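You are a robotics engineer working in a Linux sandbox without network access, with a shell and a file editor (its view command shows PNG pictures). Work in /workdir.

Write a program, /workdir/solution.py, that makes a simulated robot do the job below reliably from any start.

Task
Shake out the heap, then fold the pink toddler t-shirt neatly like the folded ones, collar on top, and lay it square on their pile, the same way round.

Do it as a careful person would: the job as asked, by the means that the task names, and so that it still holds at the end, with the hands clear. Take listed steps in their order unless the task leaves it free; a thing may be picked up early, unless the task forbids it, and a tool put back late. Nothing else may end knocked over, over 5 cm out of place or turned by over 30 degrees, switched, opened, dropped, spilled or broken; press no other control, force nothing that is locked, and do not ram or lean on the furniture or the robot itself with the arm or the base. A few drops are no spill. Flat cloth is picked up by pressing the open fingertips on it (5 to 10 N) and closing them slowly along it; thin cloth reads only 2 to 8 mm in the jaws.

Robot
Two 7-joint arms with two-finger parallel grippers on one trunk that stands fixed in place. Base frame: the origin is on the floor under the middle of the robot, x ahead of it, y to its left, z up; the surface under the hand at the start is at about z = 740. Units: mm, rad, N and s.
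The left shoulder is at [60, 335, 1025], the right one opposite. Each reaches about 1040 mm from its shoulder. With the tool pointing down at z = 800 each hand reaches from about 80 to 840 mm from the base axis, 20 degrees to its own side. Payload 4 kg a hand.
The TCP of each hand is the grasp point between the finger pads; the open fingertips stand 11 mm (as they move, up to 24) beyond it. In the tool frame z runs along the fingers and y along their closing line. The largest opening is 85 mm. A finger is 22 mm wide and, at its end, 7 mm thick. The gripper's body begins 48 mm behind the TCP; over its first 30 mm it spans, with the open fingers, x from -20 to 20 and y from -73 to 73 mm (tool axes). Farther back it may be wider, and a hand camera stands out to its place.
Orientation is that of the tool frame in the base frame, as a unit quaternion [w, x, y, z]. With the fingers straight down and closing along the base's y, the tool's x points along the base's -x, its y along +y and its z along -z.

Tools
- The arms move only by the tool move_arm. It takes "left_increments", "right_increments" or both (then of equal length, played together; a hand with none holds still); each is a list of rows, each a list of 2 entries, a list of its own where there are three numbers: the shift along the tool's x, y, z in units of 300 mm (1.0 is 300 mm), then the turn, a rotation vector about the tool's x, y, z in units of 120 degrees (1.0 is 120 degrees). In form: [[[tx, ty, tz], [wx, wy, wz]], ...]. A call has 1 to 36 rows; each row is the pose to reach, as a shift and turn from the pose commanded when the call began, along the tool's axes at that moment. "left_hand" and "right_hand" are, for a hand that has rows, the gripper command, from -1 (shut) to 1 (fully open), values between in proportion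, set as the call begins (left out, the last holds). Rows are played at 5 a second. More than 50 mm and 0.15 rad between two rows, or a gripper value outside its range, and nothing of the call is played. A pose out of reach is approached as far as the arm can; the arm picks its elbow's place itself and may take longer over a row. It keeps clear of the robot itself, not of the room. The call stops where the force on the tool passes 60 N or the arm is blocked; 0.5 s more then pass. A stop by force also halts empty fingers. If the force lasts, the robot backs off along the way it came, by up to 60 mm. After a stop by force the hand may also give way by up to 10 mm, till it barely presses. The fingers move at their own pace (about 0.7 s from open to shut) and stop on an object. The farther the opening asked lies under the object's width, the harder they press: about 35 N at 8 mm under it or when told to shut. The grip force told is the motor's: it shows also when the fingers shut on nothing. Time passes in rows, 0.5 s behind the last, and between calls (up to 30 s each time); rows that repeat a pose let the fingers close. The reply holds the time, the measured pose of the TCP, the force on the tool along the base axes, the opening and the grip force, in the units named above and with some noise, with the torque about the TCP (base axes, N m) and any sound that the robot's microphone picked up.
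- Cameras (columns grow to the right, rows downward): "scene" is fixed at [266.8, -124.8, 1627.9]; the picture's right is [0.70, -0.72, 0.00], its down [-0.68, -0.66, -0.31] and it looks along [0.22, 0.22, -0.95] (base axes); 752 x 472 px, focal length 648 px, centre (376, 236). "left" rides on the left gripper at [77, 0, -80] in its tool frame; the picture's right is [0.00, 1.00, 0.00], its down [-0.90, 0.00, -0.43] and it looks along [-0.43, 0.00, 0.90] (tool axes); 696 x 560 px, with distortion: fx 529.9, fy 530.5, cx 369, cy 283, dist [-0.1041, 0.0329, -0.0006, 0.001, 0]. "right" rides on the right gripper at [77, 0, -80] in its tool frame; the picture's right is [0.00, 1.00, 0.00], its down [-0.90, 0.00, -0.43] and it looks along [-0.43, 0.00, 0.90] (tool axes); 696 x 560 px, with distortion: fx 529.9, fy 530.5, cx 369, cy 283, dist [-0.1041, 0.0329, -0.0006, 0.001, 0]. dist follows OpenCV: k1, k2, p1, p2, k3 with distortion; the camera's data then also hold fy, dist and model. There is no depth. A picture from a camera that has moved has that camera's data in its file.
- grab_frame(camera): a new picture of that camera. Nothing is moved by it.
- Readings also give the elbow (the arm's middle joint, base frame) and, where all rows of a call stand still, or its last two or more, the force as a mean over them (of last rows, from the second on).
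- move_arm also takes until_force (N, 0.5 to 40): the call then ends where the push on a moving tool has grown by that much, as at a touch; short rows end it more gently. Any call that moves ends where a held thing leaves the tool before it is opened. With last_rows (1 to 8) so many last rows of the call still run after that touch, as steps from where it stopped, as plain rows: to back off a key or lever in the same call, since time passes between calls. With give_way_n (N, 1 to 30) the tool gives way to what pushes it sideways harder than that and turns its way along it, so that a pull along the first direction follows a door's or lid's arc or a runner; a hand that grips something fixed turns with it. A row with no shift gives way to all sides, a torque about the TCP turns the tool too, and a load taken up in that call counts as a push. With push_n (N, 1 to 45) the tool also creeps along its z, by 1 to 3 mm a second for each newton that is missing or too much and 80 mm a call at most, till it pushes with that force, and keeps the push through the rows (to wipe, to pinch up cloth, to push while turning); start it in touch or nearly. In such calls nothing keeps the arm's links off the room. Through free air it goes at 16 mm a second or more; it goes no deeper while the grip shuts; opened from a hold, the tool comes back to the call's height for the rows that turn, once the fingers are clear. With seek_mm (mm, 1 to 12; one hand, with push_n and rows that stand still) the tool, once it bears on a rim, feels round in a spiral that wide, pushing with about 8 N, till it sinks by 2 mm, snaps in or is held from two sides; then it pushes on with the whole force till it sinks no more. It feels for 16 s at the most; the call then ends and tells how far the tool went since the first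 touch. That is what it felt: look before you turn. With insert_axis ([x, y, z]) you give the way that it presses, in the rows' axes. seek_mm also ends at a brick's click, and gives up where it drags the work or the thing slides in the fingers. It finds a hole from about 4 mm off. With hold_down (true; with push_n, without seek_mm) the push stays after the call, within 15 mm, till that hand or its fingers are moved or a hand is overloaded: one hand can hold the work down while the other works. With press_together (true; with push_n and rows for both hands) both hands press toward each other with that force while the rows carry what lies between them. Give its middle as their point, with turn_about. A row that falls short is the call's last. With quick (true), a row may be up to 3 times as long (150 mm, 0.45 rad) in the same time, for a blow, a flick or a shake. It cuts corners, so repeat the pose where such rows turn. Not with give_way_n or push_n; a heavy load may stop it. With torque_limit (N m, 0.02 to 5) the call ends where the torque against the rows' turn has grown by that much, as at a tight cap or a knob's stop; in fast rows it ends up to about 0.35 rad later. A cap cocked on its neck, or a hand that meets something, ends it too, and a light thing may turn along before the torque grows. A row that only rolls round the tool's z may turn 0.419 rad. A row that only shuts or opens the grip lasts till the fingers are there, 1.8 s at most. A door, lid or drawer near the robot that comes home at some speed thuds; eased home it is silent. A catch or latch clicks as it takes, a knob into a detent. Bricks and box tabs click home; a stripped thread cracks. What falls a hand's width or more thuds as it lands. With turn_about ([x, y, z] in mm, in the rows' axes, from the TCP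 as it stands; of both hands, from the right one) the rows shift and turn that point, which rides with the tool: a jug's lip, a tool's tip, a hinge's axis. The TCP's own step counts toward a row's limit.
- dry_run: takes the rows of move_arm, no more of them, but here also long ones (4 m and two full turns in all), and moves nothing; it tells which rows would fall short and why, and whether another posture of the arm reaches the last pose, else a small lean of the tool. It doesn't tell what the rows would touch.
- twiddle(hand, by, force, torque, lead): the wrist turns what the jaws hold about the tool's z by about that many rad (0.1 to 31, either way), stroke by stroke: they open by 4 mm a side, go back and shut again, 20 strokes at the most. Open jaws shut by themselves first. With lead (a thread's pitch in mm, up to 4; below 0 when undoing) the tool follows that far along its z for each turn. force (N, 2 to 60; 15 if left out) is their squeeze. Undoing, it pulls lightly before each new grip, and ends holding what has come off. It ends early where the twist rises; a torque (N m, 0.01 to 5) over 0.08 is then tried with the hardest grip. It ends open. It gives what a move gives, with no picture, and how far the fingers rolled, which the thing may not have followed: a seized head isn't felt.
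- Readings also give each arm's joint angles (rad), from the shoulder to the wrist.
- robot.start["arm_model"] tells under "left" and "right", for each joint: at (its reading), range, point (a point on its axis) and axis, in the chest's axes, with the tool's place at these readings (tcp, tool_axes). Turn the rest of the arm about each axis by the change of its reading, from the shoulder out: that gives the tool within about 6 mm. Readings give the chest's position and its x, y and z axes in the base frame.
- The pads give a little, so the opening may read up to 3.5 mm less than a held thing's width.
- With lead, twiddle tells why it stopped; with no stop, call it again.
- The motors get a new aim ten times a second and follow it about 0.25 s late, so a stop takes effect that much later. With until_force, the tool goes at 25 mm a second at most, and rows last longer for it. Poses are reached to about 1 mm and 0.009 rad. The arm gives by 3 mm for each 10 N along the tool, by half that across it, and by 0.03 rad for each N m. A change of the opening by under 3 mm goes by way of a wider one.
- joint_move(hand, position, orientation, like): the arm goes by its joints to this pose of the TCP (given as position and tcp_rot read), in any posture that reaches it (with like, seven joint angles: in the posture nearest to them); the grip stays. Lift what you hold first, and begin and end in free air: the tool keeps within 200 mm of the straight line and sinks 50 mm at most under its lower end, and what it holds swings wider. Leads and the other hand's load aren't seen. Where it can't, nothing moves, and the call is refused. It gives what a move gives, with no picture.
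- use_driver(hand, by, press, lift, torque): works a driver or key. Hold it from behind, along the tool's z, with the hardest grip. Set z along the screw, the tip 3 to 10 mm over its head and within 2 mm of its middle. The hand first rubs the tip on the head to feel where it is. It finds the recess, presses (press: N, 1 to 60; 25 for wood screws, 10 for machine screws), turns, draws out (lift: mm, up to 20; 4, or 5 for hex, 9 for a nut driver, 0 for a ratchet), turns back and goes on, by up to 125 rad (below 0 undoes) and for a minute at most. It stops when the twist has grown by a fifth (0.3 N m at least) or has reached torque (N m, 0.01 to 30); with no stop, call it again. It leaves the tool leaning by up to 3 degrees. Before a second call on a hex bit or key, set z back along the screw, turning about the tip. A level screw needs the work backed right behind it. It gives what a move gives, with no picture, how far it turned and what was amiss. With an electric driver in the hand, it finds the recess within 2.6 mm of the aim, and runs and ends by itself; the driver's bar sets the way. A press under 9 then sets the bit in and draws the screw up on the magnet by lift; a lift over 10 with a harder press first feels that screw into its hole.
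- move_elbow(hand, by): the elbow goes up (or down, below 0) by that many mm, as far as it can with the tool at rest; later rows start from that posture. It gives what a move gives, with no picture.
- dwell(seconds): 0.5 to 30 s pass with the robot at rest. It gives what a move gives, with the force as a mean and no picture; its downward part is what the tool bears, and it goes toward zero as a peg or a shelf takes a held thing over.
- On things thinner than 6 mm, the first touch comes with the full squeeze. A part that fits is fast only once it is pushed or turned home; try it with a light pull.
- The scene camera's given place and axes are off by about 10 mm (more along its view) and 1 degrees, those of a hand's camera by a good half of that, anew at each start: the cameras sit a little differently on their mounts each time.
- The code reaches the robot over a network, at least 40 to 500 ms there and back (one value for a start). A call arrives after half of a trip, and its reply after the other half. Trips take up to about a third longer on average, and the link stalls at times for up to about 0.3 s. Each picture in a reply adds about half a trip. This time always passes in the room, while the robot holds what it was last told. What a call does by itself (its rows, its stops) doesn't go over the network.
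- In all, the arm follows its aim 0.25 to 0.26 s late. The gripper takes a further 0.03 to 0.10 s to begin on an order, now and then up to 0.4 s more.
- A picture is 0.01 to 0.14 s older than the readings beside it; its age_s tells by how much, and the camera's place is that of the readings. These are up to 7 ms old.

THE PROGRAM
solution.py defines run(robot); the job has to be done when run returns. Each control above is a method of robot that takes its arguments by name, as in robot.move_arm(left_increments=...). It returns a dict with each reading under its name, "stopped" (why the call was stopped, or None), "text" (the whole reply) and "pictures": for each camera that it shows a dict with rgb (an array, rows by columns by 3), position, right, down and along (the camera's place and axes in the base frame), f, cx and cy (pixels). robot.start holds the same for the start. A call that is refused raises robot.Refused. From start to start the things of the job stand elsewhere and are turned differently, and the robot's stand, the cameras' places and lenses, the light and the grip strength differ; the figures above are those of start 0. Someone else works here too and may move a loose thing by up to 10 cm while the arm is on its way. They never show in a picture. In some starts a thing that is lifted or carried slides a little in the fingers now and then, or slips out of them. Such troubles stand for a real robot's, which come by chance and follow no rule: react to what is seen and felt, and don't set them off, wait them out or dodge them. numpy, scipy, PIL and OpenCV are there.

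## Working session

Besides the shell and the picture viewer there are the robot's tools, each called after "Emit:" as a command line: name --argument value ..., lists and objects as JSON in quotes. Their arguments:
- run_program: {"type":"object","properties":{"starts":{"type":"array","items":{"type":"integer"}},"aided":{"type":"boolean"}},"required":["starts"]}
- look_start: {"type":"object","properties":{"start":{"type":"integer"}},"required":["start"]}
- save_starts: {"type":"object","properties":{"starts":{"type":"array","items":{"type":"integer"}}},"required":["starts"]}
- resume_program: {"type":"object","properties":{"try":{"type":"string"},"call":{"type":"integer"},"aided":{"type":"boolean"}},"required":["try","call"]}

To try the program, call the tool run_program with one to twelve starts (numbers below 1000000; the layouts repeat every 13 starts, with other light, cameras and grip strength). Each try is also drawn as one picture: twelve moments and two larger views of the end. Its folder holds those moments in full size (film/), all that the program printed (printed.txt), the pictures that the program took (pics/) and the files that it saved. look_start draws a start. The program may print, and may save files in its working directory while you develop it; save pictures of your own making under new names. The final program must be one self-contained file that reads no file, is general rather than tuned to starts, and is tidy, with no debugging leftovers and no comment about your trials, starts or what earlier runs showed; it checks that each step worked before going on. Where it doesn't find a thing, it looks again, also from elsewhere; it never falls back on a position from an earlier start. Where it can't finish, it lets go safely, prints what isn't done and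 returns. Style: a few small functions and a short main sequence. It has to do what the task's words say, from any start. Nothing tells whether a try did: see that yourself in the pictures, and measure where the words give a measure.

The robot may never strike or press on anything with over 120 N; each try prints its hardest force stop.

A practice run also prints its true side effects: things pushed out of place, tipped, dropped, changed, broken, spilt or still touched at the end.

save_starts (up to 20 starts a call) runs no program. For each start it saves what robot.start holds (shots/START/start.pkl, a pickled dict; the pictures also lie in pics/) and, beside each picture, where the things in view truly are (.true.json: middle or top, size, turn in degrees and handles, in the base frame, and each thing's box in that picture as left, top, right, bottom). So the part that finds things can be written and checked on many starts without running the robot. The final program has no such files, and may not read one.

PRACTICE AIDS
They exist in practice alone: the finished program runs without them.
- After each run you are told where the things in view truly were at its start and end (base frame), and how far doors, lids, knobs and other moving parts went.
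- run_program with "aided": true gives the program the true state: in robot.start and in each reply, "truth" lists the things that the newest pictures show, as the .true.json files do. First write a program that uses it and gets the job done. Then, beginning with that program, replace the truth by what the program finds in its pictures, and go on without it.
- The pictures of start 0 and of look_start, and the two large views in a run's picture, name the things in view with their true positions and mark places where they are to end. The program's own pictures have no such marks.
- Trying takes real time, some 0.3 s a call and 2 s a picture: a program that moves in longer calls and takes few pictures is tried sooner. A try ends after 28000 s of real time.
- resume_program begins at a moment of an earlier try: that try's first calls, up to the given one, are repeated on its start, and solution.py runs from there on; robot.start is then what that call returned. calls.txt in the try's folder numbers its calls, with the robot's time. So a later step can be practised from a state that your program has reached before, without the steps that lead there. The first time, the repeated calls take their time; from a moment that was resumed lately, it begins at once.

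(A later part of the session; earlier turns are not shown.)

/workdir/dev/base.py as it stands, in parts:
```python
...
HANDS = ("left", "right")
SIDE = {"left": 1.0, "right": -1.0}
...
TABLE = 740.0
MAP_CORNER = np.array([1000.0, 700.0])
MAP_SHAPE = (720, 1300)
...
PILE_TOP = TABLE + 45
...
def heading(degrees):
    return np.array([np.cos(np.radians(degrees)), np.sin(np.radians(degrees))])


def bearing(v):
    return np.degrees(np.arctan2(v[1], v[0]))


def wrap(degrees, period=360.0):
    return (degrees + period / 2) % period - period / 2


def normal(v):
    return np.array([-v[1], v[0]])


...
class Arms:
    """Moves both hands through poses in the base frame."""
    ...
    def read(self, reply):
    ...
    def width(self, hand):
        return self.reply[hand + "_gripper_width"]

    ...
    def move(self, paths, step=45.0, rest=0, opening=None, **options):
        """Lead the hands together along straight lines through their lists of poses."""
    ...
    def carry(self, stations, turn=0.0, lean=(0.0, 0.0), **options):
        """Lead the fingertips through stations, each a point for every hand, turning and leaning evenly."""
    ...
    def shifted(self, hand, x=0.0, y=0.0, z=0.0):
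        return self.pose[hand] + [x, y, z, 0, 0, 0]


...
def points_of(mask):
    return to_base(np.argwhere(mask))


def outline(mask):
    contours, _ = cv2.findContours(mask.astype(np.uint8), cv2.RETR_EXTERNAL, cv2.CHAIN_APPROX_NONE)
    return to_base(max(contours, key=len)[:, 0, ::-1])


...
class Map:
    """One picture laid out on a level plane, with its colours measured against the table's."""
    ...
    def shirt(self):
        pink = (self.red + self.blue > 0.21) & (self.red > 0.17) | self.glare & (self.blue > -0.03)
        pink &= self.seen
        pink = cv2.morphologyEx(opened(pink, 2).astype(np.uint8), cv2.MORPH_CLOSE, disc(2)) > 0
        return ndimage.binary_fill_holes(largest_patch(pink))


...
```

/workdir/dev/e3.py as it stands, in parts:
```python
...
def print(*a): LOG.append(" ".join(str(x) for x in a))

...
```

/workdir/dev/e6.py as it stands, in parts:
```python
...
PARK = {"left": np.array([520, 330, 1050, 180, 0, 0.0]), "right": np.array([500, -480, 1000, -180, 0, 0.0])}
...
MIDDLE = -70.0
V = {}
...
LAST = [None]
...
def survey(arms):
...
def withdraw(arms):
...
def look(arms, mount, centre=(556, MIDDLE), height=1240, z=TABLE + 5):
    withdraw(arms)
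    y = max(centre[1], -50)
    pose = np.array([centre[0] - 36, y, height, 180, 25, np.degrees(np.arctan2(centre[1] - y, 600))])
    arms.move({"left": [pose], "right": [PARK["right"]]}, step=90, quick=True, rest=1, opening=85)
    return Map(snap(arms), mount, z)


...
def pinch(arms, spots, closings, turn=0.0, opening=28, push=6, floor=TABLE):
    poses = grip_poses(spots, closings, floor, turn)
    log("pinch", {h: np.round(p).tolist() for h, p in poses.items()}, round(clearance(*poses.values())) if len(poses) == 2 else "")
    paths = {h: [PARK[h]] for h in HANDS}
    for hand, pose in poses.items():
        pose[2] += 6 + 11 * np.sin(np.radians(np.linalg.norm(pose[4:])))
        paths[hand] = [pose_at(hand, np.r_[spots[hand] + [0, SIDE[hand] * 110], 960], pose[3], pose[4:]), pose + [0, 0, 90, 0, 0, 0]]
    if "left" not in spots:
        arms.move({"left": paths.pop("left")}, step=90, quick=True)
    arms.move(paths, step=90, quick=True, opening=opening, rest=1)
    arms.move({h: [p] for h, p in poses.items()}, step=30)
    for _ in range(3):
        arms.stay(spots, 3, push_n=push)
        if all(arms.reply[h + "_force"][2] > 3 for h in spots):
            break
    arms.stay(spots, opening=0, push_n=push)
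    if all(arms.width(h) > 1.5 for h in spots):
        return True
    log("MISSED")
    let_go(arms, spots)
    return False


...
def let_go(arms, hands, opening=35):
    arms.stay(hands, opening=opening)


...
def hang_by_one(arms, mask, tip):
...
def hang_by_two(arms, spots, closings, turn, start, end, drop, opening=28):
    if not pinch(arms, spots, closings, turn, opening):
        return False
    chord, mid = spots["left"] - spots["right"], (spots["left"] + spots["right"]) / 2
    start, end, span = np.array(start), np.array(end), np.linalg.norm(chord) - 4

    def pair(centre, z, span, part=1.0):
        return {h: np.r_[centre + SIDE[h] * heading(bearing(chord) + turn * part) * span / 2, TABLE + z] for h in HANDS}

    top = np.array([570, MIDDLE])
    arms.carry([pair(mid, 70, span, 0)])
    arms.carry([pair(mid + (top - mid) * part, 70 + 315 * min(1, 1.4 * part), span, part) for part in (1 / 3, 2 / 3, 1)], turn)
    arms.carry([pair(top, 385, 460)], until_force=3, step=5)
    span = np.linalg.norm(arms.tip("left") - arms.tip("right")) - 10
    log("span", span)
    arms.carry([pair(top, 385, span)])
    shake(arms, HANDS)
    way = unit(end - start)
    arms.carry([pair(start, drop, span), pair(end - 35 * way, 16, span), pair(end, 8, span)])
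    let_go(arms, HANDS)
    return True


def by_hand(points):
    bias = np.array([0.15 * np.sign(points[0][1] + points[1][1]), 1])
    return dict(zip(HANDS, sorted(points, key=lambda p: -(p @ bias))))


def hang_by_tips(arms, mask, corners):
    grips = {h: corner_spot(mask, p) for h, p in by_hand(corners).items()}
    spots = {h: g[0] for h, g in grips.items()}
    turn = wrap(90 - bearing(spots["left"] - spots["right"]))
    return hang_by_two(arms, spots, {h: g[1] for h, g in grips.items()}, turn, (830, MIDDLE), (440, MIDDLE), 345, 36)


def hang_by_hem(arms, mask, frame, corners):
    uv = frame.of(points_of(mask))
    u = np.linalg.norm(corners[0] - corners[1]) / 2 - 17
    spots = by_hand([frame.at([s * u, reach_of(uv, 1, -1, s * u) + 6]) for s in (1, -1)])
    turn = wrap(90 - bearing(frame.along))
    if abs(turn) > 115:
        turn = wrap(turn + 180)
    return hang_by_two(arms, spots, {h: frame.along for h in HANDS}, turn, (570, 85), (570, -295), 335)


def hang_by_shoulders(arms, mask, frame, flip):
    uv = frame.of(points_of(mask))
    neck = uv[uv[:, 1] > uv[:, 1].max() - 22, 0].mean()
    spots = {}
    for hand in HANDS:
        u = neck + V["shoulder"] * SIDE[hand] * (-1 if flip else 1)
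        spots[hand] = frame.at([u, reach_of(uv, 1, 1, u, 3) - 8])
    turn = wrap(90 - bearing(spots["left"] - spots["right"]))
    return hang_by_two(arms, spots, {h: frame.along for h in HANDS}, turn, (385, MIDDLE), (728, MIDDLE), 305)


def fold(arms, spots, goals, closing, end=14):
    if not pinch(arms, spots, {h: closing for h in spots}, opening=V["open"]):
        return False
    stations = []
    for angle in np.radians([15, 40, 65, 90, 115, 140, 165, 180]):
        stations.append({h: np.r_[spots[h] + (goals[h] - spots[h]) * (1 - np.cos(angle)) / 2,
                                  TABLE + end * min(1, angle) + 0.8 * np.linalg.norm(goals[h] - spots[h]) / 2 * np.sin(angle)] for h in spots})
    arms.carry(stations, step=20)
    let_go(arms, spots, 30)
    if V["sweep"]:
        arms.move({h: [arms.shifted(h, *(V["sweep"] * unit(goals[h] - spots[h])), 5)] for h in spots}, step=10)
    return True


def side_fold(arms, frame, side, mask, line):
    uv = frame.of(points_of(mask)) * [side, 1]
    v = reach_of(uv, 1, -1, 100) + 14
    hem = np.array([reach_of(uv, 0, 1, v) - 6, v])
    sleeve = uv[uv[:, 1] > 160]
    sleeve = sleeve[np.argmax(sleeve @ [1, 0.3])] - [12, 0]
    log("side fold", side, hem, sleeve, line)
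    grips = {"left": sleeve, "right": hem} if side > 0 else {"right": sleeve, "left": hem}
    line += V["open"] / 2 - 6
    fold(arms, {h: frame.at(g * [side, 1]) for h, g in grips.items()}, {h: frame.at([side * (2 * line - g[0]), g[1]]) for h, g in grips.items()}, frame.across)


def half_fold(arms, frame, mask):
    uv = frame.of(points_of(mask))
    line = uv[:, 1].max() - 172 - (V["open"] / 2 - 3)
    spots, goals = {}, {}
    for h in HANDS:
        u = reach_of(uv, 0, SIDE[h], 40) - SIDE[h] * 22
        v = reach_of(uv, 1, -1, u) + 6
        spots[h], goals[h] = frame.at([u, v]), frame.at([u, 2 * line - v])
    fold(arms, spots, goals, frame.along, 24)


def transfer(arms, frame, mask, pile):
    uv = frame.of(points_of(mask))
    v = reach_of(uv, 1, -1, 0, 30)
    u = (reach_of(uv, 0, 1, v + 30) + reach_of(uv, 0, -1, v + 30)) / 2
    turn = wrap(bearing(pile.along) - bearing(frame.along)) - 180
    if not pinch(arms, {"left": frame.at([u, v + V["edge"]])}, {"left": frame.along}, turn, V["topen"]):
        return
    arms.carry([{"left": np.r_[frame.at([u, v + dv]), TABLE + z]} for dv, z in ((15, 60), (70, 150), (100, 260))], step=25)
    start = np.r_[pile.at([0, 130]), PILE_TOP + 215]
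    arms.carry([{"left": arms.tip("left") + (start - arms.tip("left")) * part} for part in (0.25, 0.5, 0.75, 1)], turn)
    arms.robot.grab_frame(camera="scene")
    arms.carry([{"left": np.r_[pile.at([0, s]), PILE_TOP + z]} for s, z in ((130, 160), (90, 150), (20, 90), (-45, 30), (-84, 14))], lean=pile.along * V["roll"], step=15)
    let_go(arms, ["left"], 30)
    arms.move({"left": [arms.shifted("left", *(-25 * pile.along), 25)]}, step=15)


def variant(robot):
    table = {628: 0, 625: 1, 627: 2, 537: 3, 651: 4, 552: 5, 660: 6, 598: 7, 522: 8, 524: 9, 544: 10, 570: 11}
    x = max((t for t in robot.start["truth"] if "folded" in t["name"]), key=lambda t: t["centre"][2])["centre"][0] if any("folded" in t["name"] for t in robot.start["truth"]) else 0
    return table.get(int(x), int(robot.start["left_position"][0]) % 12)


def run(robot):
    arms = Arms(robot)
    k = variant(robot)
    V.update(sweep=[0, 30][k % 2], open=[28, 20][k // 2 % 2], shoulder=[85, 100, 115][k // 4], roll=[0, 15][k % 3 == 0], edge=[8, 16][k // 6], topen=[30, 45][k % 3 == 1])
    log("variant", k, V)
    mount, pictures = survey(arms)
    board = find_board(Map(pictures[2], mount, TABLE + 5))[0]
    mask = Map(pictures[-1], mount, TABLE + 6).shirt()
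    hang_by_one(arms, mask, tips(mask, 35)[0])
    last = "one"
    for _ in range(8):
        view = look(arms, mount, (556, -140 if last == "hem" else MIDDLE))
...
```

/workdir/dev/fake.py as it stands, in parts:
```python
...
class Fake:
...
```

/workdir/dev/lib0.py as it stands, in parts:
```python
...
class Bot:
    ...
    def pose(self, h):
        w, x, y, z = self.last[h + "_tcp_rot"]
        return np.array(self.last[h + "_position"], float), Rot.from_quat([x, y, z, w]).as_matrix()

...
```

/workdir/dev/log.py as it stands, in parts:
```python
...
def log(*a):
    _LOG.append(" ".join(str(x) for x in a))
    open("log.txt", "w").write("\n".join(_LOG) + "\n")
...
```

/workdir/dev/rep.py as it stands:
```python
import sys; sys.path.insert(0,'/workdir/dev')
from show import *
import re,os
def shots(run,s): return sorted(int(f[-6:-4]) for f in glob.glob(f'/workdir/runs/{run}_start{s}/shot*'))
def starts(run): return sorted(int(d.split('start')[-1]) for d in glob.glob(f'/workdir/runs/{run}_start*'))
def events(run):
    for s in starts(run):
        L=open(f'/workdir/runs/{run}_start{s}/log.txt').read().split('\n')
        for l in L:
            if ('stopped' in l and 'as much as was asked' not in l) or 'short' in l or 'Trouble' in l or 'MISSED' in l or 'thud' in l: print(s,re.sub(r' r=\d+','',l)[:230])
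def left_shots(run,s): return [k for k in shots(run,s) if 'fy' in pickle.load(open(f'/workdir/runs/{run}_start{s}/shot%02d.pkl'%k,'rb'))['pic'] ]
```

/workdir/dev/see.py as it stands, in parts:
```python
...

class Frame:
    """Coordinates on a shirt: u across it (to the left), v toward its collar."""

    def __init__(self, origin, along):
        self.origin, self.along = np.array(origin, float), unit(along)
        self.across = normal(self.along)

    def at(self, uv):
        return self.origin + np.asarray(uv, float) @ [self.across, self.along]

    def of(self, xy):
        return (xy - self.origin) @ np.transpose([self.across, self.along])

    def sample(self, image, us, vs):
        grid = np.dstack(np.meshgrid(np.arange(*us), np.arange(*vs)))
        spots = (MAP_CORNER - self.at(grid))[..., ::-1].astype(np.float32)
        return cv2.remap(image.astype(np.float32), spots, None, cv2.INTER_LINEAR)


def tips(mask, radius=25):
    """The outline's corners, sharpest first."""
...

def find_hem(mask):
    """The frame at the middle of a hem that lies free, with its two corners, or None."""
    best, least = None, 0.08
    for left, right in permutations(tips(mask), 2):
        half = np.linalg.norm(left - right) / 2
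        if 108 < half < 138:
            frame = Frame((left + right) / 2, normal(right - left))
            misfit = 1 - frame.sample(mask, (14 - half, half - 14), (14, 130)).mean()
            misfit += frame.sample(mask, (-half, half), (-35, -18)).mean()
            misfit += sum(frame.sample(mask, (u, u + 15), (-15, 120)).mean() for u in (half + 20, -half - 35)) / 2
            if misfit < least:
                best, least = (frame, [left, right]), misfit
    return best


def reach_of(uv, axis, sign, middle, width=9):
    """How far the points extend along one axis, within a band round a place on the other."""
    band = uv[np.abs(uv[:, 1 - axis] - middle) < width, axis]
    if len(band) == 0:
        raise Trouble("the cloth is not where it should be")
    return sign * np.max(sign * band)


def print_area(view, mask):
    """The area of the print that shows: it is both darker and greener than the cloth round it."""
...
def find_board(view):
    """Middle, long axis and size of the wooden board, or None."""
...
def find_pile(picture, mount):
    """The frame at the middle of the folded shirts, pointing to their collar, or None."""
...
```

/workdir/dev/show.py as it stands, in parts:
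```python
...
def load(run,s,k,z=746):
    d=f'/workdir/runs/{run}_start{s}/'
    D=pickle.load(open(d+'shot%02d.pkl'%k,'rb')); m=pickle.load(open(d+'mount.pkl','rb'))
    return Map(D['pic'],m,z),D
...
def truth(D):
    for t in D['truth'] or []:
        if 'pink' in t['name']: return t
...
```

```bash
cd /workdir && python3 - <<'E'
s=open('dev/see.py').read()
a=s.index('def find_hem'); b=s.index('def reach_of')
s=s[:a]+'''def find_hem(view, mask):
    """The frame at the middle of a hem that lies free, and half its length, or None.

    A hem is a straight edge of the right length with a stitched line behind it or with square sides."""
    depth = cv2.distanceTransform(mask.astype(np.uint8), cv2.DIST_L2, 5)
    best, highest = None, 0.06
    for left, right in permutations(tips(mask), 2):
        half = np.linalg.norm(left - right) / 2
        frame = Frame((left + right) / 2, normal(right - left))
        if not 108 < half < 140:
            continue
        crooked = 1 - frame.sample(mask, (35 - half, half - 35), (14, 34)).mean()
        crooked += frame.sample(mask, (-half, half), (-35, -18)).mean()
        if crooked > 0.12:
            continue
        askew = 1 - frame.sample(mask, (14 - half, half - 14), (14, 130)).mean()
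        askew += sum(frame.sample(mask, (u, u + 15), (-15, 120)).mean() for u in (half + 20, -half - 35)) / 2
        inward, grey = (frame.sample(image, (30 - half, half - 30), (-18, 45)) for image in (depth, view.grey))
        shade = np.array([grey[np.abs(inward - d) < 1].mean() for d in range(6, 24)])
        stitch = np.max(np.minimum(shade[:8], shade[10:]) - shade[5:13])
        score = stitch + (0.06 if askew < 0.08 else 0)
        if score > highest:
            best, highest = (frame, half), score
    return best


def fit_shirt(mask, frame, sides=(1, -1)):
    """The frame in which the outline of a flat shirt's trunk fits the mask best, and the share that fits."""
    border = sum(sign * cv2.distanceTransform(part.astype(np.uint8), cv2.DIST_L2, 5)
                 for sign, part in ((1, mask), (-1, ~mask)))
    model = np.vstack([np.linspace(a, b, int(np.hypot(*np.subtract(a, b)) / 6)) * [side, 1]
                       for a, b in TRUNK_EDGES for side in (1, -1) if side in sides or abs(b[0]) < 60])

    def moved(change):
        return Frame(frame.at(change[:2]), heading(bearing(frame.along) + change[2]))

    def gaps(change):
        return ndimage.map_coordinates(border, (MAP_CORNER - moved(change).at(model)).T, order=1, mode="nearest")

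    change = np.zeros(3)
    for scale in (10, 3):
        change = least_squares(gaps, change, loss="cauchy", f_scale=scale, jac="3-point").x
    return moved(change), np.mean(np.abs(gaps(change)) < 9)


'''+s[b:]
s=s.replace('''class Frame:''','''TRUNK_EDGES = [((0, 0), (55, 0)), ((55, 0), (126, 0)), ((126, 0), (126, 170)),
               ((0, 326), (47, 336)), ((55, 332), (110, 305))]


class Frame:''')
open('dev/see.py','w').write(s)
E
cat > tmp/p.py <<'E'
import sys; sys.path.insert(0,'dev')
from rep import *
exec(open('dev/see.py').read())
acc=[];T=[]
for s,k in [(0,9),(2,9),(3,9),(4,9),(5,11),(7,9),(8,8),(9,11),(10,9),(11,9),(8,7),(9,10),(4,8),(9,8),(9,9),(5,7)]:
    M,D=load('008',s,k); mask=M.shirt(); h=find_hem(M,mask)
    if not h: print(s,k,'nohem'); continue
    fr,share=fit_shirt(mask,h[0]); t=truth(D)
    print(s,k,round(share,2),np.round(fr.of(np.array(t['own_corners']+[t['neck']])[:,:2])).astype(int).tolist(),round(bearing(fr.along)-bearing(h[0].along),1))
    if k in(9,8,11) and share>.8: acc.append(fr.sample(mask,(-240,240),(-30,370)))
im=cv2.cvtColor((np.mean(acc,0)*200).astype('u1'),cv2.COLOR_GRAY2BGR)
for a,b in TRUNK_EDGES:
    for sd in(1,-1): cv2.line(im,(a[0]*sd+240,a[1]+30),(b[0]*sd+240,b[1]+30),(0,0,255),1)
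cv2.imwrite('tmp/a.png',im[::-1])
E
python3 tmp/p.py
```

```text
0 9 1.0 [[-119, 5], [126, 6], [143, 232], [-89, 229], [3, 326]] 1.0
2 9 1.0 [[-120, 5], [122, -4], [124, 246], [-110, 255], [2, 327]] -1.7
3 9 0.74 [[-113, 24], [104, 37], [197, 236], [-185, 258], [5, 325]] -0.9
4 9 1.0 [[-124, 3], [125, 2], [172, 241], [-130, 260], [-5, 328]] -0.7
5 11 0.96 [[-118, 0], [105, 29], [147, 225], [-166, 243], [5, 328]] 6.5
7 9 1.0 [[-124, 4], [125, 2], [137, 250], [-165, 230], [-7, 328]] -1.0
8 8 1.0 [[-125, -1], [121, 3], [195, 245], [-187, 248], [2, 330]] 0.3
9 11 0.95 [[-124, 0], [120, 3], [191, 266], [-196, 257], [-10, 334]] -0.1
10 9 0.95 [[-122, 6], [106, 32], [194, 244], [-193, 253], [1, 323]] -0.5
11 9 0.98 [[-125, 2], [121, 3], [166, 246], [-170, 255], [-14, 331]] -0.0
8 7 1.0 [[132, -1], [-118, -4], [-165, 225], [166, 244], [-6, 330]] 0.2
9 10 1.0 [[-120, 0], [117, 5], [161, 253], [-168, 269], [1, 334]] 1.1
4 8 1.0 [[-128, 3], [117, 6], [116, 250], [-151, 261], [-5, 329]] -0.9
9 8 nohem
9 9 0.73 [[-132, 7], [121, 7], [193, 216], [-201, 197], [-3, 135]] -0.2
5 7 0.7 [[-110, 9], [119, -7], [191, 231], [-196, 220], [0, 148]] 357.6
```

View /workdir/tmp/a.png

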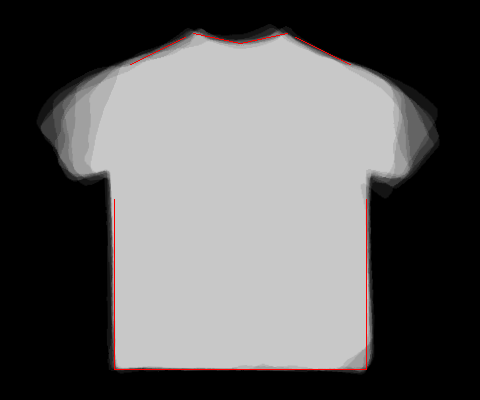

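```bash
cd /workdir && sed -i 's/((55, 0), (126, 0)), ((126, 0), (126, 170))/((55, 0), (128, 0)), ((128, 0), (128, 170))/' dev/see.py && python3 - <<'E'
s=open('dev/e6.py').read()
s=s.replace('arms.width(h) > 1.5','arms.width(h) > 0.7')
s=s.replace('''    arms.carry([pair(start, drop, span), pair(end - 35 * way, 16, span), pair(end, 8, span)])''','''    arms.carry([pair(start, drop, span)], rest=2)
    arms.carry([pair(end - 35 * way, 16, span), pair(end, 8, span)])''')
s=s.replace('''    bias = np.array([0.15 * np.sign(points[0][1] + points[1][1]), 1])
    return dict(zip(HANDS, sorted(points, key=lambda p: -(p @ bias))))
''','''    return dict(zip(HANDS, sorted(points, key=lambda p: -p[1])))


def handy(a, b):
    """Whether the two hands can pinch these two points at once."""
    apart = np.abs(a - b)
    return np.hypot(*apart) > 180 and (apart[1] > 0.5 * apart[0] or abs(a[1] + b[1]) < 160 and max(a[0], b[0]) < 720)
''')
s=s.replace('''def hang_by_hem(arms, mask, frame, corners):
    uv = frame.of(points_of(mask))
    u = np.linalg.norm(corners[0] - corners[1]) / 2 - 17
''','''def hang_by_hem(arms, mask, frame, half):
    uv = frame.of(points_of(mask))
    u = half - 17
''').replace('(570, 85), (570, -295), 335)','(570, 85), (570, -295), 355)')
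s=s.replace('''    neck = uv[uv[:, 1] > uv[:, 1].max() - 22, 0].mean()
''','').replace('u = neck + V["shoulder"]','u = V["shoulder"]').replace('(385, MIDDLE), (728, MIDDLE), 305)','(365, MIDDLE), (712, MIDDLE), 335)')
s=s.replace('def fold(arms, spots, goals, closing, end=14):','def fold(arms, spots, goals, closing, end=14, arch=0.8):').replace('+ 0.8 * np.linalg.norm(goals','+ arch * np.linalg.norm(goals')
a=s.index('def side_fold'); b=s.index('def variant')
s=s[:a]+'''def side_fold(arms, frame, side, mask, line):
    uv = frame.of(points_of(mask)) * [side, 1]
    v = max(reach_of(uv, 1, -1, 112), 0) + 15
    hem = np.array([reach_of(uv, 0, 1, v, 3) - 7, v])
    sleeve = uv[uv[:, 1] > 160]
    sleeve = sleeve[np.argmax(sleeve @ [1, 0.3])] - [13, 0]
    log("side fold", side, hem, sleeve, line)
    grips = {"left": sleeve, "right": hem} if side > 0 else {"right": sleeve, "left": hem}
    line += V["open"] / 2 - 6
    return fold(arms, {h: frame.at(g * [side, 1]) for h, g in grips.items()}, {h: frame.at([side * (2 * line - g[0]), g[1] - V["skew"] * (g[1] > 100)]) for h, g in grips.items()}, frame.across)


def half_fold(arms, frame, mask):
    uv = frame.of(points_of(mask))
    end = 1 if V["way"] == "collar" else -1
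    line = uv[:, 1].max() - 172 + end * (V["open"] / 2 - 3)
    spots, goals = {}, {}
    for h in HANDS:
        u = reach_of(uv, 0, SIDE[h], 280 if end > 0 else 40) - SIDE[h] * 19
        v = reach_of(uv, 1, end, u, 4) - end * (12 if end > 0 else 8)
        spots[h], goals[h] = frame.at([u, v]), frame.at([u, 2 * line - v])
    return fold(arms, spots, goals, frame.along, 24, V["arch"] if end > 0 else 0.8)


def tow(arms, pile, yaw_offset):
    tip = arms.tip("left")[:2]
    pivot = pile.at([-95, 130])
    way = pivot - (tip - [95, 0])
    first, last = bearing(way) - np.degrees(np.arcsin(95 / np.linalg.norm(way))), bearing(pile.along) + 180

    def lead(angle, z):
        return {"left": np.r_[pivot + 95 * heading(angle - 90) + 95 * heading(angle), TABLE + z]}

    there = lead(first, 60)["left"]
    here = np.r_[tip, TABLE + 60]
    arms.carry([{"left": here + (there - here) * 0.3}], first + yaw_offset - arms.pose["left"][3], step=25)
    arms.carry([{"left": there}], step=25)
    arms.carry([lead(a, np.interp(last - a, [20, 90], [115, 60])) for a in np.linspace(first, last, 11)[1:]], last - first, step=25)
    arms.carry([{"left": np.r_[pile.at([0, s]), PILE_TOP + z]} for s, z in ((-30, 35), (-68, 14))], step=15)


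def transfer(arms, frame, mask, pile):
    uv = frame.of(points_of(mask))
    end = 1 if V["way"] == "collar" else -1
    v = reach_of(uv, 1, end, 0, 30)
    u = (reach_of(uv, 0, 1, v - 30 * end) + reach_of(uv, 0, -1, v - 30 * end)) / 2
    turn = wrap(bearing(pile.along) - bearing(frame.along)) + (-180 if V["way"] == "hang" else 180)
    edge, opening = (18, 40) if V["way"] == "hang" else (10, 30)
    if not pinch(arms, {"left": frame.at([u, v - end * edge])}, {"left": frame.along}, turn, opening):
        return
    if V["way"] == "hang":
        arms.carry([{"left": np.r_[frame.at([u, v + dv]), TABLE + z]} for dv, z in ((15, 60), (70, 150), (100, 260))], step=25)
        start = np.r_[pile.at([0, 130]), PILE_TOP + 215]
        arms.carry([{"left": arms.tip("left") + (start - arms.tip("left")) * part} for part in (0.25, 0.5, 0.75, 1)], turn, step=25)
        arms.carry([{"left": np.r_[pile.at([0, s]), PILE_TOP + z]} for s, z in ((130, 150), (100, 135), (45, 85), (-15, 30), (-52, 14))], step=15)
    else:
        offset = arms.pose["left"][3] - bearing(frame.along)
        if V["way"] == "flip":
            arms.carry([{"left": np.r_[frame.at([u, v + dv]), TABLE + z]} for dv, z in ((0, 30), (-120, 50), (-100, 110), (-30, 150), (40, 150), (110, 115), (170, 60))], step=20)
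        tow(arms, pile, offset)
    let_go(arms, ["left"], 30)
    arms.move({"left": [arms.shifted("left", *(-25 * pile.along), 25)]}, step=15)


'''+s[b:]
a=s.index('    V.update(')
s=s[:a]+'''    V.update(sweep=[30, 0][k // 3 % 2], open=24, shoulder=[115, 125][k % 2], way=["collar", "flip", "hang"][k % 3], arch=[0.8, 0.4][k // 6], skew=20 * (k % 3 == 2 or k in (7, 10)))
    log("variant", k, V)
    mount, pictures = survey(arms)
    board = find_board(Map(pictures[2], mount, TABLE + 5))[0]
    mask = Map(pictures[-1], mount, TABLE + 6).shirt()
    hang_by_one(arms, mask, tips(mask, 35)[0])
    last = "one"
    for _ in range(8):
        view = look(arms, mount, (556, -140 if last == "hem" else MIDDLE))
        mask = view.shirt()
        hem = find_hem(view, mask)
        frame, share = fit_shirt(mask, hem[0]) if hem else (None, 0)
        front = print_area(view, mask) > 300
        log("area", mask.sum() / 100, "hem", hem and np.round(hem[0].origin).tolist(), "share", share, "front", front)
        c = outline(mask)
        if share > 0.8 and abs(bearing(frame.along)) < 20 and mask.sum() > 84000 and not front:
            break
        if share > 0.8 and abs(bearing(frame.along) - 90) < 30 and handy(frame.at([115, 300]), frame.at([-115, 300])):
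            hang_by_shoulders(arms, mask, frame, front)
            last = "shoulders"
            continue
        if hem and handy(hem[0].at([hem[1], 0]), hem[0].at([-hem[1], 0])):
            hang_by_hem(arms, mask, *hem)
            last = "hem"
            continue
        if last == "two":
            far = c[np.argmax(c[:, 0])]
            pairs = [(far, c[np.argmax(c @ [-0.5, s])]) for s in (1, -1)]
        else:
            pairs = list(permutations(tips(mask, 35), 2))
        pairs = [p for p in pairs if handy(*p)]
        if pairs:
            hang_by_tips(arms, mask, max(pairs, key=lambda p: np.linalg.norm(p[0] - p[1])))
            last = "two"
        else:
            hang_by_one(arms, mask, tips(mask, 35)[0])
            last = "one"
    else:
        return
    side_fold(arms, frame, 1, mask, 80)
    mask = look(arms, mount).shirt()
    frame, share = fit_shirt(mask, frame, (-1,))
    side_fold(arms, frame, -1, mask, 160 - reach_of(frame.of(points_of(mask)), 0, 1, 160, 60))
    half_fold(arms, frame, look(arms, mount).shirt())
    mask = look(arms, mount, (556, MIDDLE), z=TABLE + 12).shirt()
    look(arms, mount, board.origin, 1150)
    pile = find_pile(LAST[0], mount)
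    log("pile", pile.origin, bearing(pile.along))
    transfer(arms, frame, mask, pile)
    look(arms, mount, board.origin, 1150)
'''
open('dev/e7.py','w').write(s)
E
cat dev/base.py dev/see.py dev/e7.py dev/log.py > solution.py
cat > tmp/k.py <<'E'
import sys; sys.path.insert(0,'dev')
from fake import *
exec(open('solution.py').read().split('# ---- development')[0]); log=lambda *a:None
V.update(sweep=30,open=24,shoulder=125,arch=.8,skew=20)
TPL=np.array([(126,0),(126,200),(168,190),(212,253),(105,308),(47,338),(0,325)]); TPL=np.vstack([TPL,(TPL*[-1,1])[::-1]])
def mk(fr,poly=TPL):
    m=np.zeros(MAP_SHAPE,'u1'); cv2.fillPoly(m,[(MAP_CORNER-fr.at(poly))[:,::-1].astype('i4')],1); return m>0
def ov(arms,c=(556,MIDDLE),h=1240):
    withdraw(arms); y=max(c[1],-50)
    arms.move({"left":[np.array([c[0]-36,y,h,180,25,np.degrees(np.arctan2(c[1]-y,600))])],"right":[PARK["right"]]},step=90,quick=True)
r=Fake(); arms=Arms(r); ov(arms)
fr=Frame((570,-303),(0,1)); m=mk(fr); hang_by_shoulders(arms,m,fr,1); ov(arms)
fr=Frame((410,-70),(1,0))
V['way']='collar';print('half'); half_fold(arms,fr,mk(fr,np.array([(80,0),(80,325),(-80,325),(-80,0)]))); ov(arms)
for way in ('collar','flip'):
  V['way']=way
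  for c,d in [((660,306),20),((598,450),29),((651,356),-13),((522,421),4),((524,349),21)]:
    a,b=(0,170) if way=='collar' else (150,325)
    print('transfer',way,c); ov(arms,c,1150); transfer(arms,fr,mk(fr,np.array([(80,a),(80,b),(-80,b),(-80,a)])),Frame(c,heading(d)))
E
python3 tmp/k.py | grep -v "'stay'"
```

```text
half
   ['carry', 'fold', 'half_fold'] gap 48 err 1 q7 2.4 ey 335 {'left': [421.0, -7.0, 788.0], 'right': [421.0, -133.0, 788.0]}
   ['fold', 'half_fold'] gap 48 err 0 q7 2.4 ey 334 {'left': [391.0, -7.0, 793.0], 'right': [391.0, -133.0, 793.0]}
   ['withdraw', 'ov'] gap 48 err 0 q7 2.4 ey 334 {'left': [391.0, 53.0, 923.0], 'right': [391.0, -193.0, 923.0]}
transfer collar (660, 306)
transfer collar (598, 450)
   ['carry', 'tow', 'transfer'] gap 577 err 1 q7 1.7 ey 559 {'left': [629.0, 467.0, 879.0]}
transfer collar (651, 356)
transfer collar (522, 421)
transfer collar (524, 349)
transfer flip (660, 306)
transfer flip (598, 450)
   ['carry', 'tow', 'transfer'] gap 576 err 1 q7 1.9 ey 558 {'left': [629.0, 467.0, 879.0]}
transfer flip (651, 356)
transfer flip (522, 421)
transfer flip (524, 349)
```

```bash
cd /workdir && ls runs dev && wc -l solution.py dev/*.py && cat dev/base.py
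```

```text
dev:
base.py
e1.py
e2.py
e3.py
e4.py
e5.py
e6.py
e7.py
fake.py
kin.py
kin2.py
lib0.py
log.py
mont.py
rep.py
see.py
show.py
vis.py

runs:
002_start3
003_start3
004_start3
004_start6
004_start9
005_start0
005_start1
005_start10
005_start4
005_start7
005_start8
006_start0
006_start1
006_start10
006_start11
006_start2
006_start3
006_start4
006_start5
006_start6
006_start7
006_start8
006_start9
007_start0
007_start1
007_start10
007_start11
007_start2
007_start3
007_start4
007_start5
007_start6
007_start7
007_start8
007_start9
008_start0
008_start1
008_start10
008_start11
008_start2
008_start3
008_start4
008_start5
008_start6
008_start7
008_start8
008_start9
   772 solution.py
   277 dev/base.py
    20 dev/e1.py
    31 dev/e2.py
    35 dev/e3.py
   160 dev/e4.py
   228 dev/e5.py
   287 dev/e6.py
   324 dev/e7.py
    38 dev/fake.py
    46 dev/kin.py
    22 dev/kin2.py
   112 dev/lib0.py
    45 dev/log.py
    13 dev/mont.py
    11 dev/rep.py
   126 dev/see.py
    27 dev/show.py
    28 dev/vis.py
  2602 total
from itertools import permutations, product

import cv2
import numpy as np
from scipy import ndimage
from scipy.optimize import least_squares
from scipy.spatial.transform import Rotation

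HANDS = ("left", "right")
SIDE = {"left": 1.0, "right": -1.0}
SHOULDER = {"left": np.array([60.0, 335.0, 1025.0]), "right": np.array([60.0, -335.0, 1025.0])}
WRIST_TO_TIP = 334.0
WRIST_REACH = 705.0
TABLE = 740.0
MAP_CORNER = np.array([1000.0, 700.0])
MAP_SHAPE = (720, 1300)
ON_TABLE = (MAP_CORNER[0] - np.arange(MAP_SHAPE[0]) > 375)[:, None]
BOARD_SIZE = np.array([200.0, 240.0])
PILE_TOP = TABLE + 45


class Trouble(Exception):
    """A step cannot be finished."""


def unit(v):
    return np.asarray(v, float) / max(np.linalg.norm(v), 1e-9)


def heading(degrees):
    return np.array([np.cos(np.radians(degrees)), np.sin(np.radians(degrees))])


def bearing(v):
    return np.degrees(np.arctan2(v[1], v[0]))


def wrap(degrees, period=360.0):
    return (degrees + period / 2) % period - period / 2


def normal(v):
    return np.array([-v[1], v[0]])


# ---------------------------------------------------------------- arms
# A pose is [x, y, z, yaw, lean toward x, lean toward y] in mm and degrees.

def tool_axes(pose):
    lean = Rotation.from_rotvec([pose[5], -pose[4], 0], degrees=True)
    return (lean * Rotation.from_euler("z", pose[3], degrees=True)).as_matrix() @ np.diag([-1.0, 1.0, -1.0])


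def fingertip(opening):
    """How far the fingertips stand beyond the TCP at this opening."""
    return 24 - 57.15 * (0.9956 - np.sqrt(1 - (opening / 114.3 - 0.094) ** 2))


def pose_at(hand, tip, yaw, lean=(0.0, 0.0), only=None):
    """The pose with the shut fingertips at this point, leaning on as far as the arm's reach demands.

    With only, it leans along that line for as long as that helps."""
    pose = np.array([*tip, yaw, *lean], float)
    while True:
        away = tip - WRIST_TO_TIP * tool_axes(pose)[:, 2] - SHOULDER[hand]
        if np.linalg.norm(away) <= WRIST_REACH:
            pose[:3] -= fingertip(0) * tool_axes(pose)[:, 2]
            return pose
        if np.linalg.norm(pose[4:]) > 70:
            raise Trouble("a place is out of reach")
        away = unit(away[:2])
        pose[4:] += 0.5 * (only * np.sign(only @ away) if only is not None and abs(only @ away) > 0.45 else away)


def lean_apart(tips):
    """The leans that keep the wrists of two hands apart when their fingertips are at these points."""
    gap = tips["left"][1] - tips["right"][1] if len(tips) == 2 else np.inf
    lean = np.degrees(np.arcsin(np.clip((170 - gap) / 2 / WRIST_TO_TIP, 0, 0.6)))
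    return {hand: np.array([0, -SIDE[hand] * lean]) for hand in tips}


class Arms:
    """Moves both hands through poses in the base frame."""

    def __init__(self, robot):
        self.robot = robot
        self.pose = {hand: np.array([0, 0, 0, SIDE[hand] * 150.0, 0, 0]) for hand in HANDS}
        self.read(robot.start)

    def read(self, reply):
        self.reply = reply
        for hand in HANDS:
            w, x, y, z = reply[hand + "_tcp_rot"]
            axes = Rotation.from_quat([x, y, z, w]).as_matrix()
            pose = self.pose[hand]
            pose[:3] = reply[hand + "_position"]
            if Rotation.from_matrix(axes.T @ tool_axes(pose)).magnitude() > 0.03:
                pose[4:] = unit(axes[:2, 2]) * np.degrees(np.arccos(np.clip(-axes[2, 2], -1, 1)))
                upright = Rotation.from_rotvec([-pose[5], pose[4], 0], degrees=True).apply(-axes[:, 0])
                pose[3] += wrap(bearing(upright) - pose[3])

    def width(self, hand):
        return self.reply[hand + "_gripper_width"]

    def play(self, rows, opening=None, **options):
        count = max(len(r) for r in rows.values())
        for first in range(0, count, 36):
            arguments = dict(options)
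            goal = {}
            for hand, poses in rows.items():
                poses = (poses + poses[-1:] * count)[first:min(first + 36, count)]
                here, axes = self.pose[hand][:3], tool_axes(self.pose[hand])
                arguments[hand + "_increments"] = [
                    [((p[:3] - here) @ axes / 300).tolist(),
                     (Rotation.from_matrix(axes.T @ tool_axes(p)).as_rotvec(degrees=True) / 120).tolist()]
                    for p in poses]
                if opening is not None:
                    arguments[hand + "_hand"] = opening / 42.5 - 1
                goal[hand] = poses[-1]
            reply = self.robot.move_arm(**arguments)
            if options.get("quick") and any(np.linalg.norm(reply[h + "_position"] - goal[h][:3]) > 3 for h in goal):
                reply = dict(self.robot.dwell(seconds=0.7), stopped=reply["stopped"])
            self.pose.update({hand: pose.copy() for hand, pose in goal.items()})
            self.read(reply)
            if reply["stopped"]:
                return False
        return True

    def move(self, paths, step=45.0, rest=0, opening=None, **options):
        """Lead the hands together along straight lines through their lists of poses."""
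        turn = 16.0 if options.get("quick") else 7.5
        rows = {hand: [self.pose[hand].copy()] for hand in paths}
        for leg in range(max(len(p) for p in paths.values())):
            change = {h: np.array(p[min(leg, len(p) - 1)], float) - rows[h][-1] for h, p in paths.items()}
            count = int(max(max(np.linalg.norm(c[:3]) / step, np.linalg.norm(c[3:]) / turn)
                            for c in change.values())) + 1
            for hand, c in change.items():
                start = rows[hand][-1]
                rows[hand] += [start + c * k / count for k in range(1, count + 1)]
        return self.play({h: r[1:] + r[-1:] * rest for h, r in rows.items()}, opening, **options)

    def carry(self, stations, turn=0.0, lean=(0.0, 0.0), **options):
        """Lead the fingertips through stations, each a point for every hand, turning and leaning evenly."""
        paths = {hand: [] for hand in stations[0]}
        for part, tips in zip(np.linspace(0, 1, len(stations) + 1)[1:], stations):
            for hand, apart in lean_apart(tips).items():
                paths[hand].append(pose_at(hand, np.array(tips[hand]), self.pose[hand][3] + turn * part,
                                           apart + np.multiply(lean, part)))
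        return self.move(paths, **options)

    def tip(self, hand):
        return self.pose[hand][:3] + fingertip(0) * tool_axes(self.pose[hand])[:, 2]

    def stay(self, hands, rows=1, opening=None, **options):
        return self.play({hand: [self.pose[hand].copy()] * rows for hand in hands}, opening, **options)

    def shifted(self, hand, x=0.0, y=0.0, z=0.0):
        return self.pose[hand] + [x, y, z, 0, 0, 0]


# ---------------------------------------------------------------- camera
# A map is a view from straight above at 1 mm a pixel; its rows run along -x, its columns along -y.

def to_base(rows_columns):
    return MAP_CORNER - rows_columns


def points_of(mask):
    return to_base(np.argwhere(mask))


def outline(mask):
    contours, _ = cv2.findContours(mask.astype(np.uint8), cv2.RETR_EXTERNAL, cv2.CHAIN_APPROX_NONE)
    return to_base(max(contours, key=len)[:, 0, ::-1])


def largest_patch(mask):
    labels, count = ndimage.label(mask)
    return labels == 1 + np.argmax(np.bincount(labels.ravel())[1:]) if count else mask


def disc(radius):
    return cv2.getStructuringElement(cv2.MORPH_ELLIPSE, (2 * radius + 1, 2 * radius + 1))


def opened(mask, radius):
    return cv2.morphologyEx(mask.astype(np.uint8), cv2.MORPH_OPEN, disc(radius)) > 0


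def camera_of(picture, mount):
    """Place, axes and lens of a hand camera; mount is its shift, turn and focal error."""
    axes = np.array([picture["right"], picture["down"], picture["along"]], float).T
    zoom = 1 + mount[6]
    lens = np.array([[picture["f"] * zoom, 0, picture["cx"]], [0, picture["fy"] * zoom, picture["cy"]], [0, 0, 1]])
    return picture["position"] + axes @ mount[:3], axes @ Rotation.from_rotvec(mount[3:6]).as_matrix(), lens


def project(picture, mount, points):
    place, axes, lens = camera_of(picture, mount)
    k1, k2, p1, p2, k3 = picture["dist"]
    local = (points - place) @ axes
    x, y = (np.clip(local[..., i] / np.maximum(local[..., 2], 1), -1.2, 1.2) for i in (0, 1))
    r = x * x + y * y
    radial = 1 + r * (k1 + r * (k2 + r * k3))
    return np.stack([lens[0, 0] * (x * radial + 2 * p1 * x * y + p2 * (r + 2 * x * x)) + lens[0, 2],
                     lens[1, 1] * (y * radial + p1 * (r + 2 * y * y) + 2 * p2 * x * y) + lens[1, 2]], -1)


def rays(picture, mount, pixels):
    place, axes, lens = camera_of(picture, mount)
    flat = cv2.undistortPoints(pixels.reshape(-1, 1, 2).astype(float), lens, np.array(picture["dist"], float))[:, 0]
    return place, np.c_[flat, np.ones(len(flat))] @ axes.T


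class Map:
    """One picture laid out on a level plane, with its colours measured against the table's."""

    def __init__(self, picture, mount, z):
        grid = np.dstack([to_base(np.dstack(np.indices(MAP_SHAPE))), np.full(MAP_SHAPE, z)])
        self.pixels = project(picture, mount, grid).astype(np.float32)
        self.rgb = cv2.remap(picture["rgb"], self.pixels, None, cv2.INTER_CUBIC)
        size = np.array(picture["rgb"].shape[1::-1])
        self.seen = np.all((self.pixels > 2) & (self.pixels < size - 3), axis=2)
        light = np.log(cv2.GaussianBlur(self.rgb, (0, 0), 1.2).astype(np.float32) + 4)
        red, blue = light[..., 0] - light[..., 1], light[..., 2] - light[..., 1]
        table = self.seen & (red < np.median(red[self.seen]) + 0.02)
        self.red, self.blue = red - np.median(red[table]), blue - np.median(blue[table])
        self.glare = self.rgb[..., 0] > 245
        self.grey = np.log(self.rgb.mean(axis=2, dtype=np.float32) + 4)

    def wood(self):
        brown = (self.red - self.blue > 0.25) & (self.red > 0.11) | self.glare & (self.blue < -0.05)
        return opened(self.seen & ON_TABLE & brown, 2)

    def shirt(self):
        pink = (self.red + self.blue > 0.21) & (self.red > 0.17) | self.glare & (self.blue > -0.03)
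        pink &= self.seen
        pink = cv2.morphologyEx(opened(pink, 2).astype(np.uint8), cv2.MORPH_CLOSE, disc(2)) > 0
        return ndimage.binary_fill_holes(largest_patch(pink))


def features(picture):
    view = Map(picture, np.zeros(7), TABLE + 20)
    relief = np.clip(128 + 600 * (view.grey - cv2.GaussianBlur(view.grey, (0, 0), 15)), 0, 255).astype(np.uint8)
    usable = cv2.erode((view.seen & (view.rgb.max(axis=2) > 45)).astype(np.uint8), disc(7))
    keys, descriptors = cv2.SIFT_create(1500, contrastThreshold=0.02).detectAndCompute(relief, usable)
    spots = np.array([k.pt[::-1] for k in keys])
    return spots, descriptors, project(picture, np.zeros(7), np.c_[to_base(spots), np.full(len(spots), TABLE + 20)])


def match(first, second):
    near = (np.linalg.norm(first[0][:, None] - second[0], axis=2) < 60).astype(np.uint8)
    pairs = np.array([(m[0].queryIdx, m[0].trainIdx) for m in cv2.BFMatcher().knnMatch(first[1], second[1], 2, near)
                      if len(m) == 2 and m[0].distance < 0.6 * m[1].distance], int).reshape(-1, 2)
    return first[2][pairs[:, 0]], second[2][pairs[:, 1]]


def calibrate(pictures):
    """The camera's mounting error that makes the rays to the same spots meet, and how many do."""
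    found = [features(p) for p in pictures]
    links = [(pictures[i], pictures[j], *match(found[i], found[j])) for i in range(len(found)) for j in range(i)]
    spread = np.array([6, 6, 6, 0.012, 0.012, 0.012, 0.01])

    def gaps(mount):
        result = [np.zeros(0)]
        for one, other, pixels, other_pixels in links:
            if len(pixels) > 3:
                (a, along_a), (b, along_b) = rays(one, mount, pixels), rays(other, mount, other_pixels)
                across = np.cross(along_a, along_b)
                result.append(across @ (a - b) / np.linalg.norm(across, axis=1))
        return np.concatenate(result)

    mount = np.zeros(7)
    for scale in (5, 1, 0.4):
        mount = least_squares(lambda m: np.r_[gaps(m), 0.4 * m / spread], mount,
                              loss="cauchy", f_scale=scale, x_scale=spread).x
    return mount, int(np.sum(np.abs(gaps(mount)) < 0.7))
```

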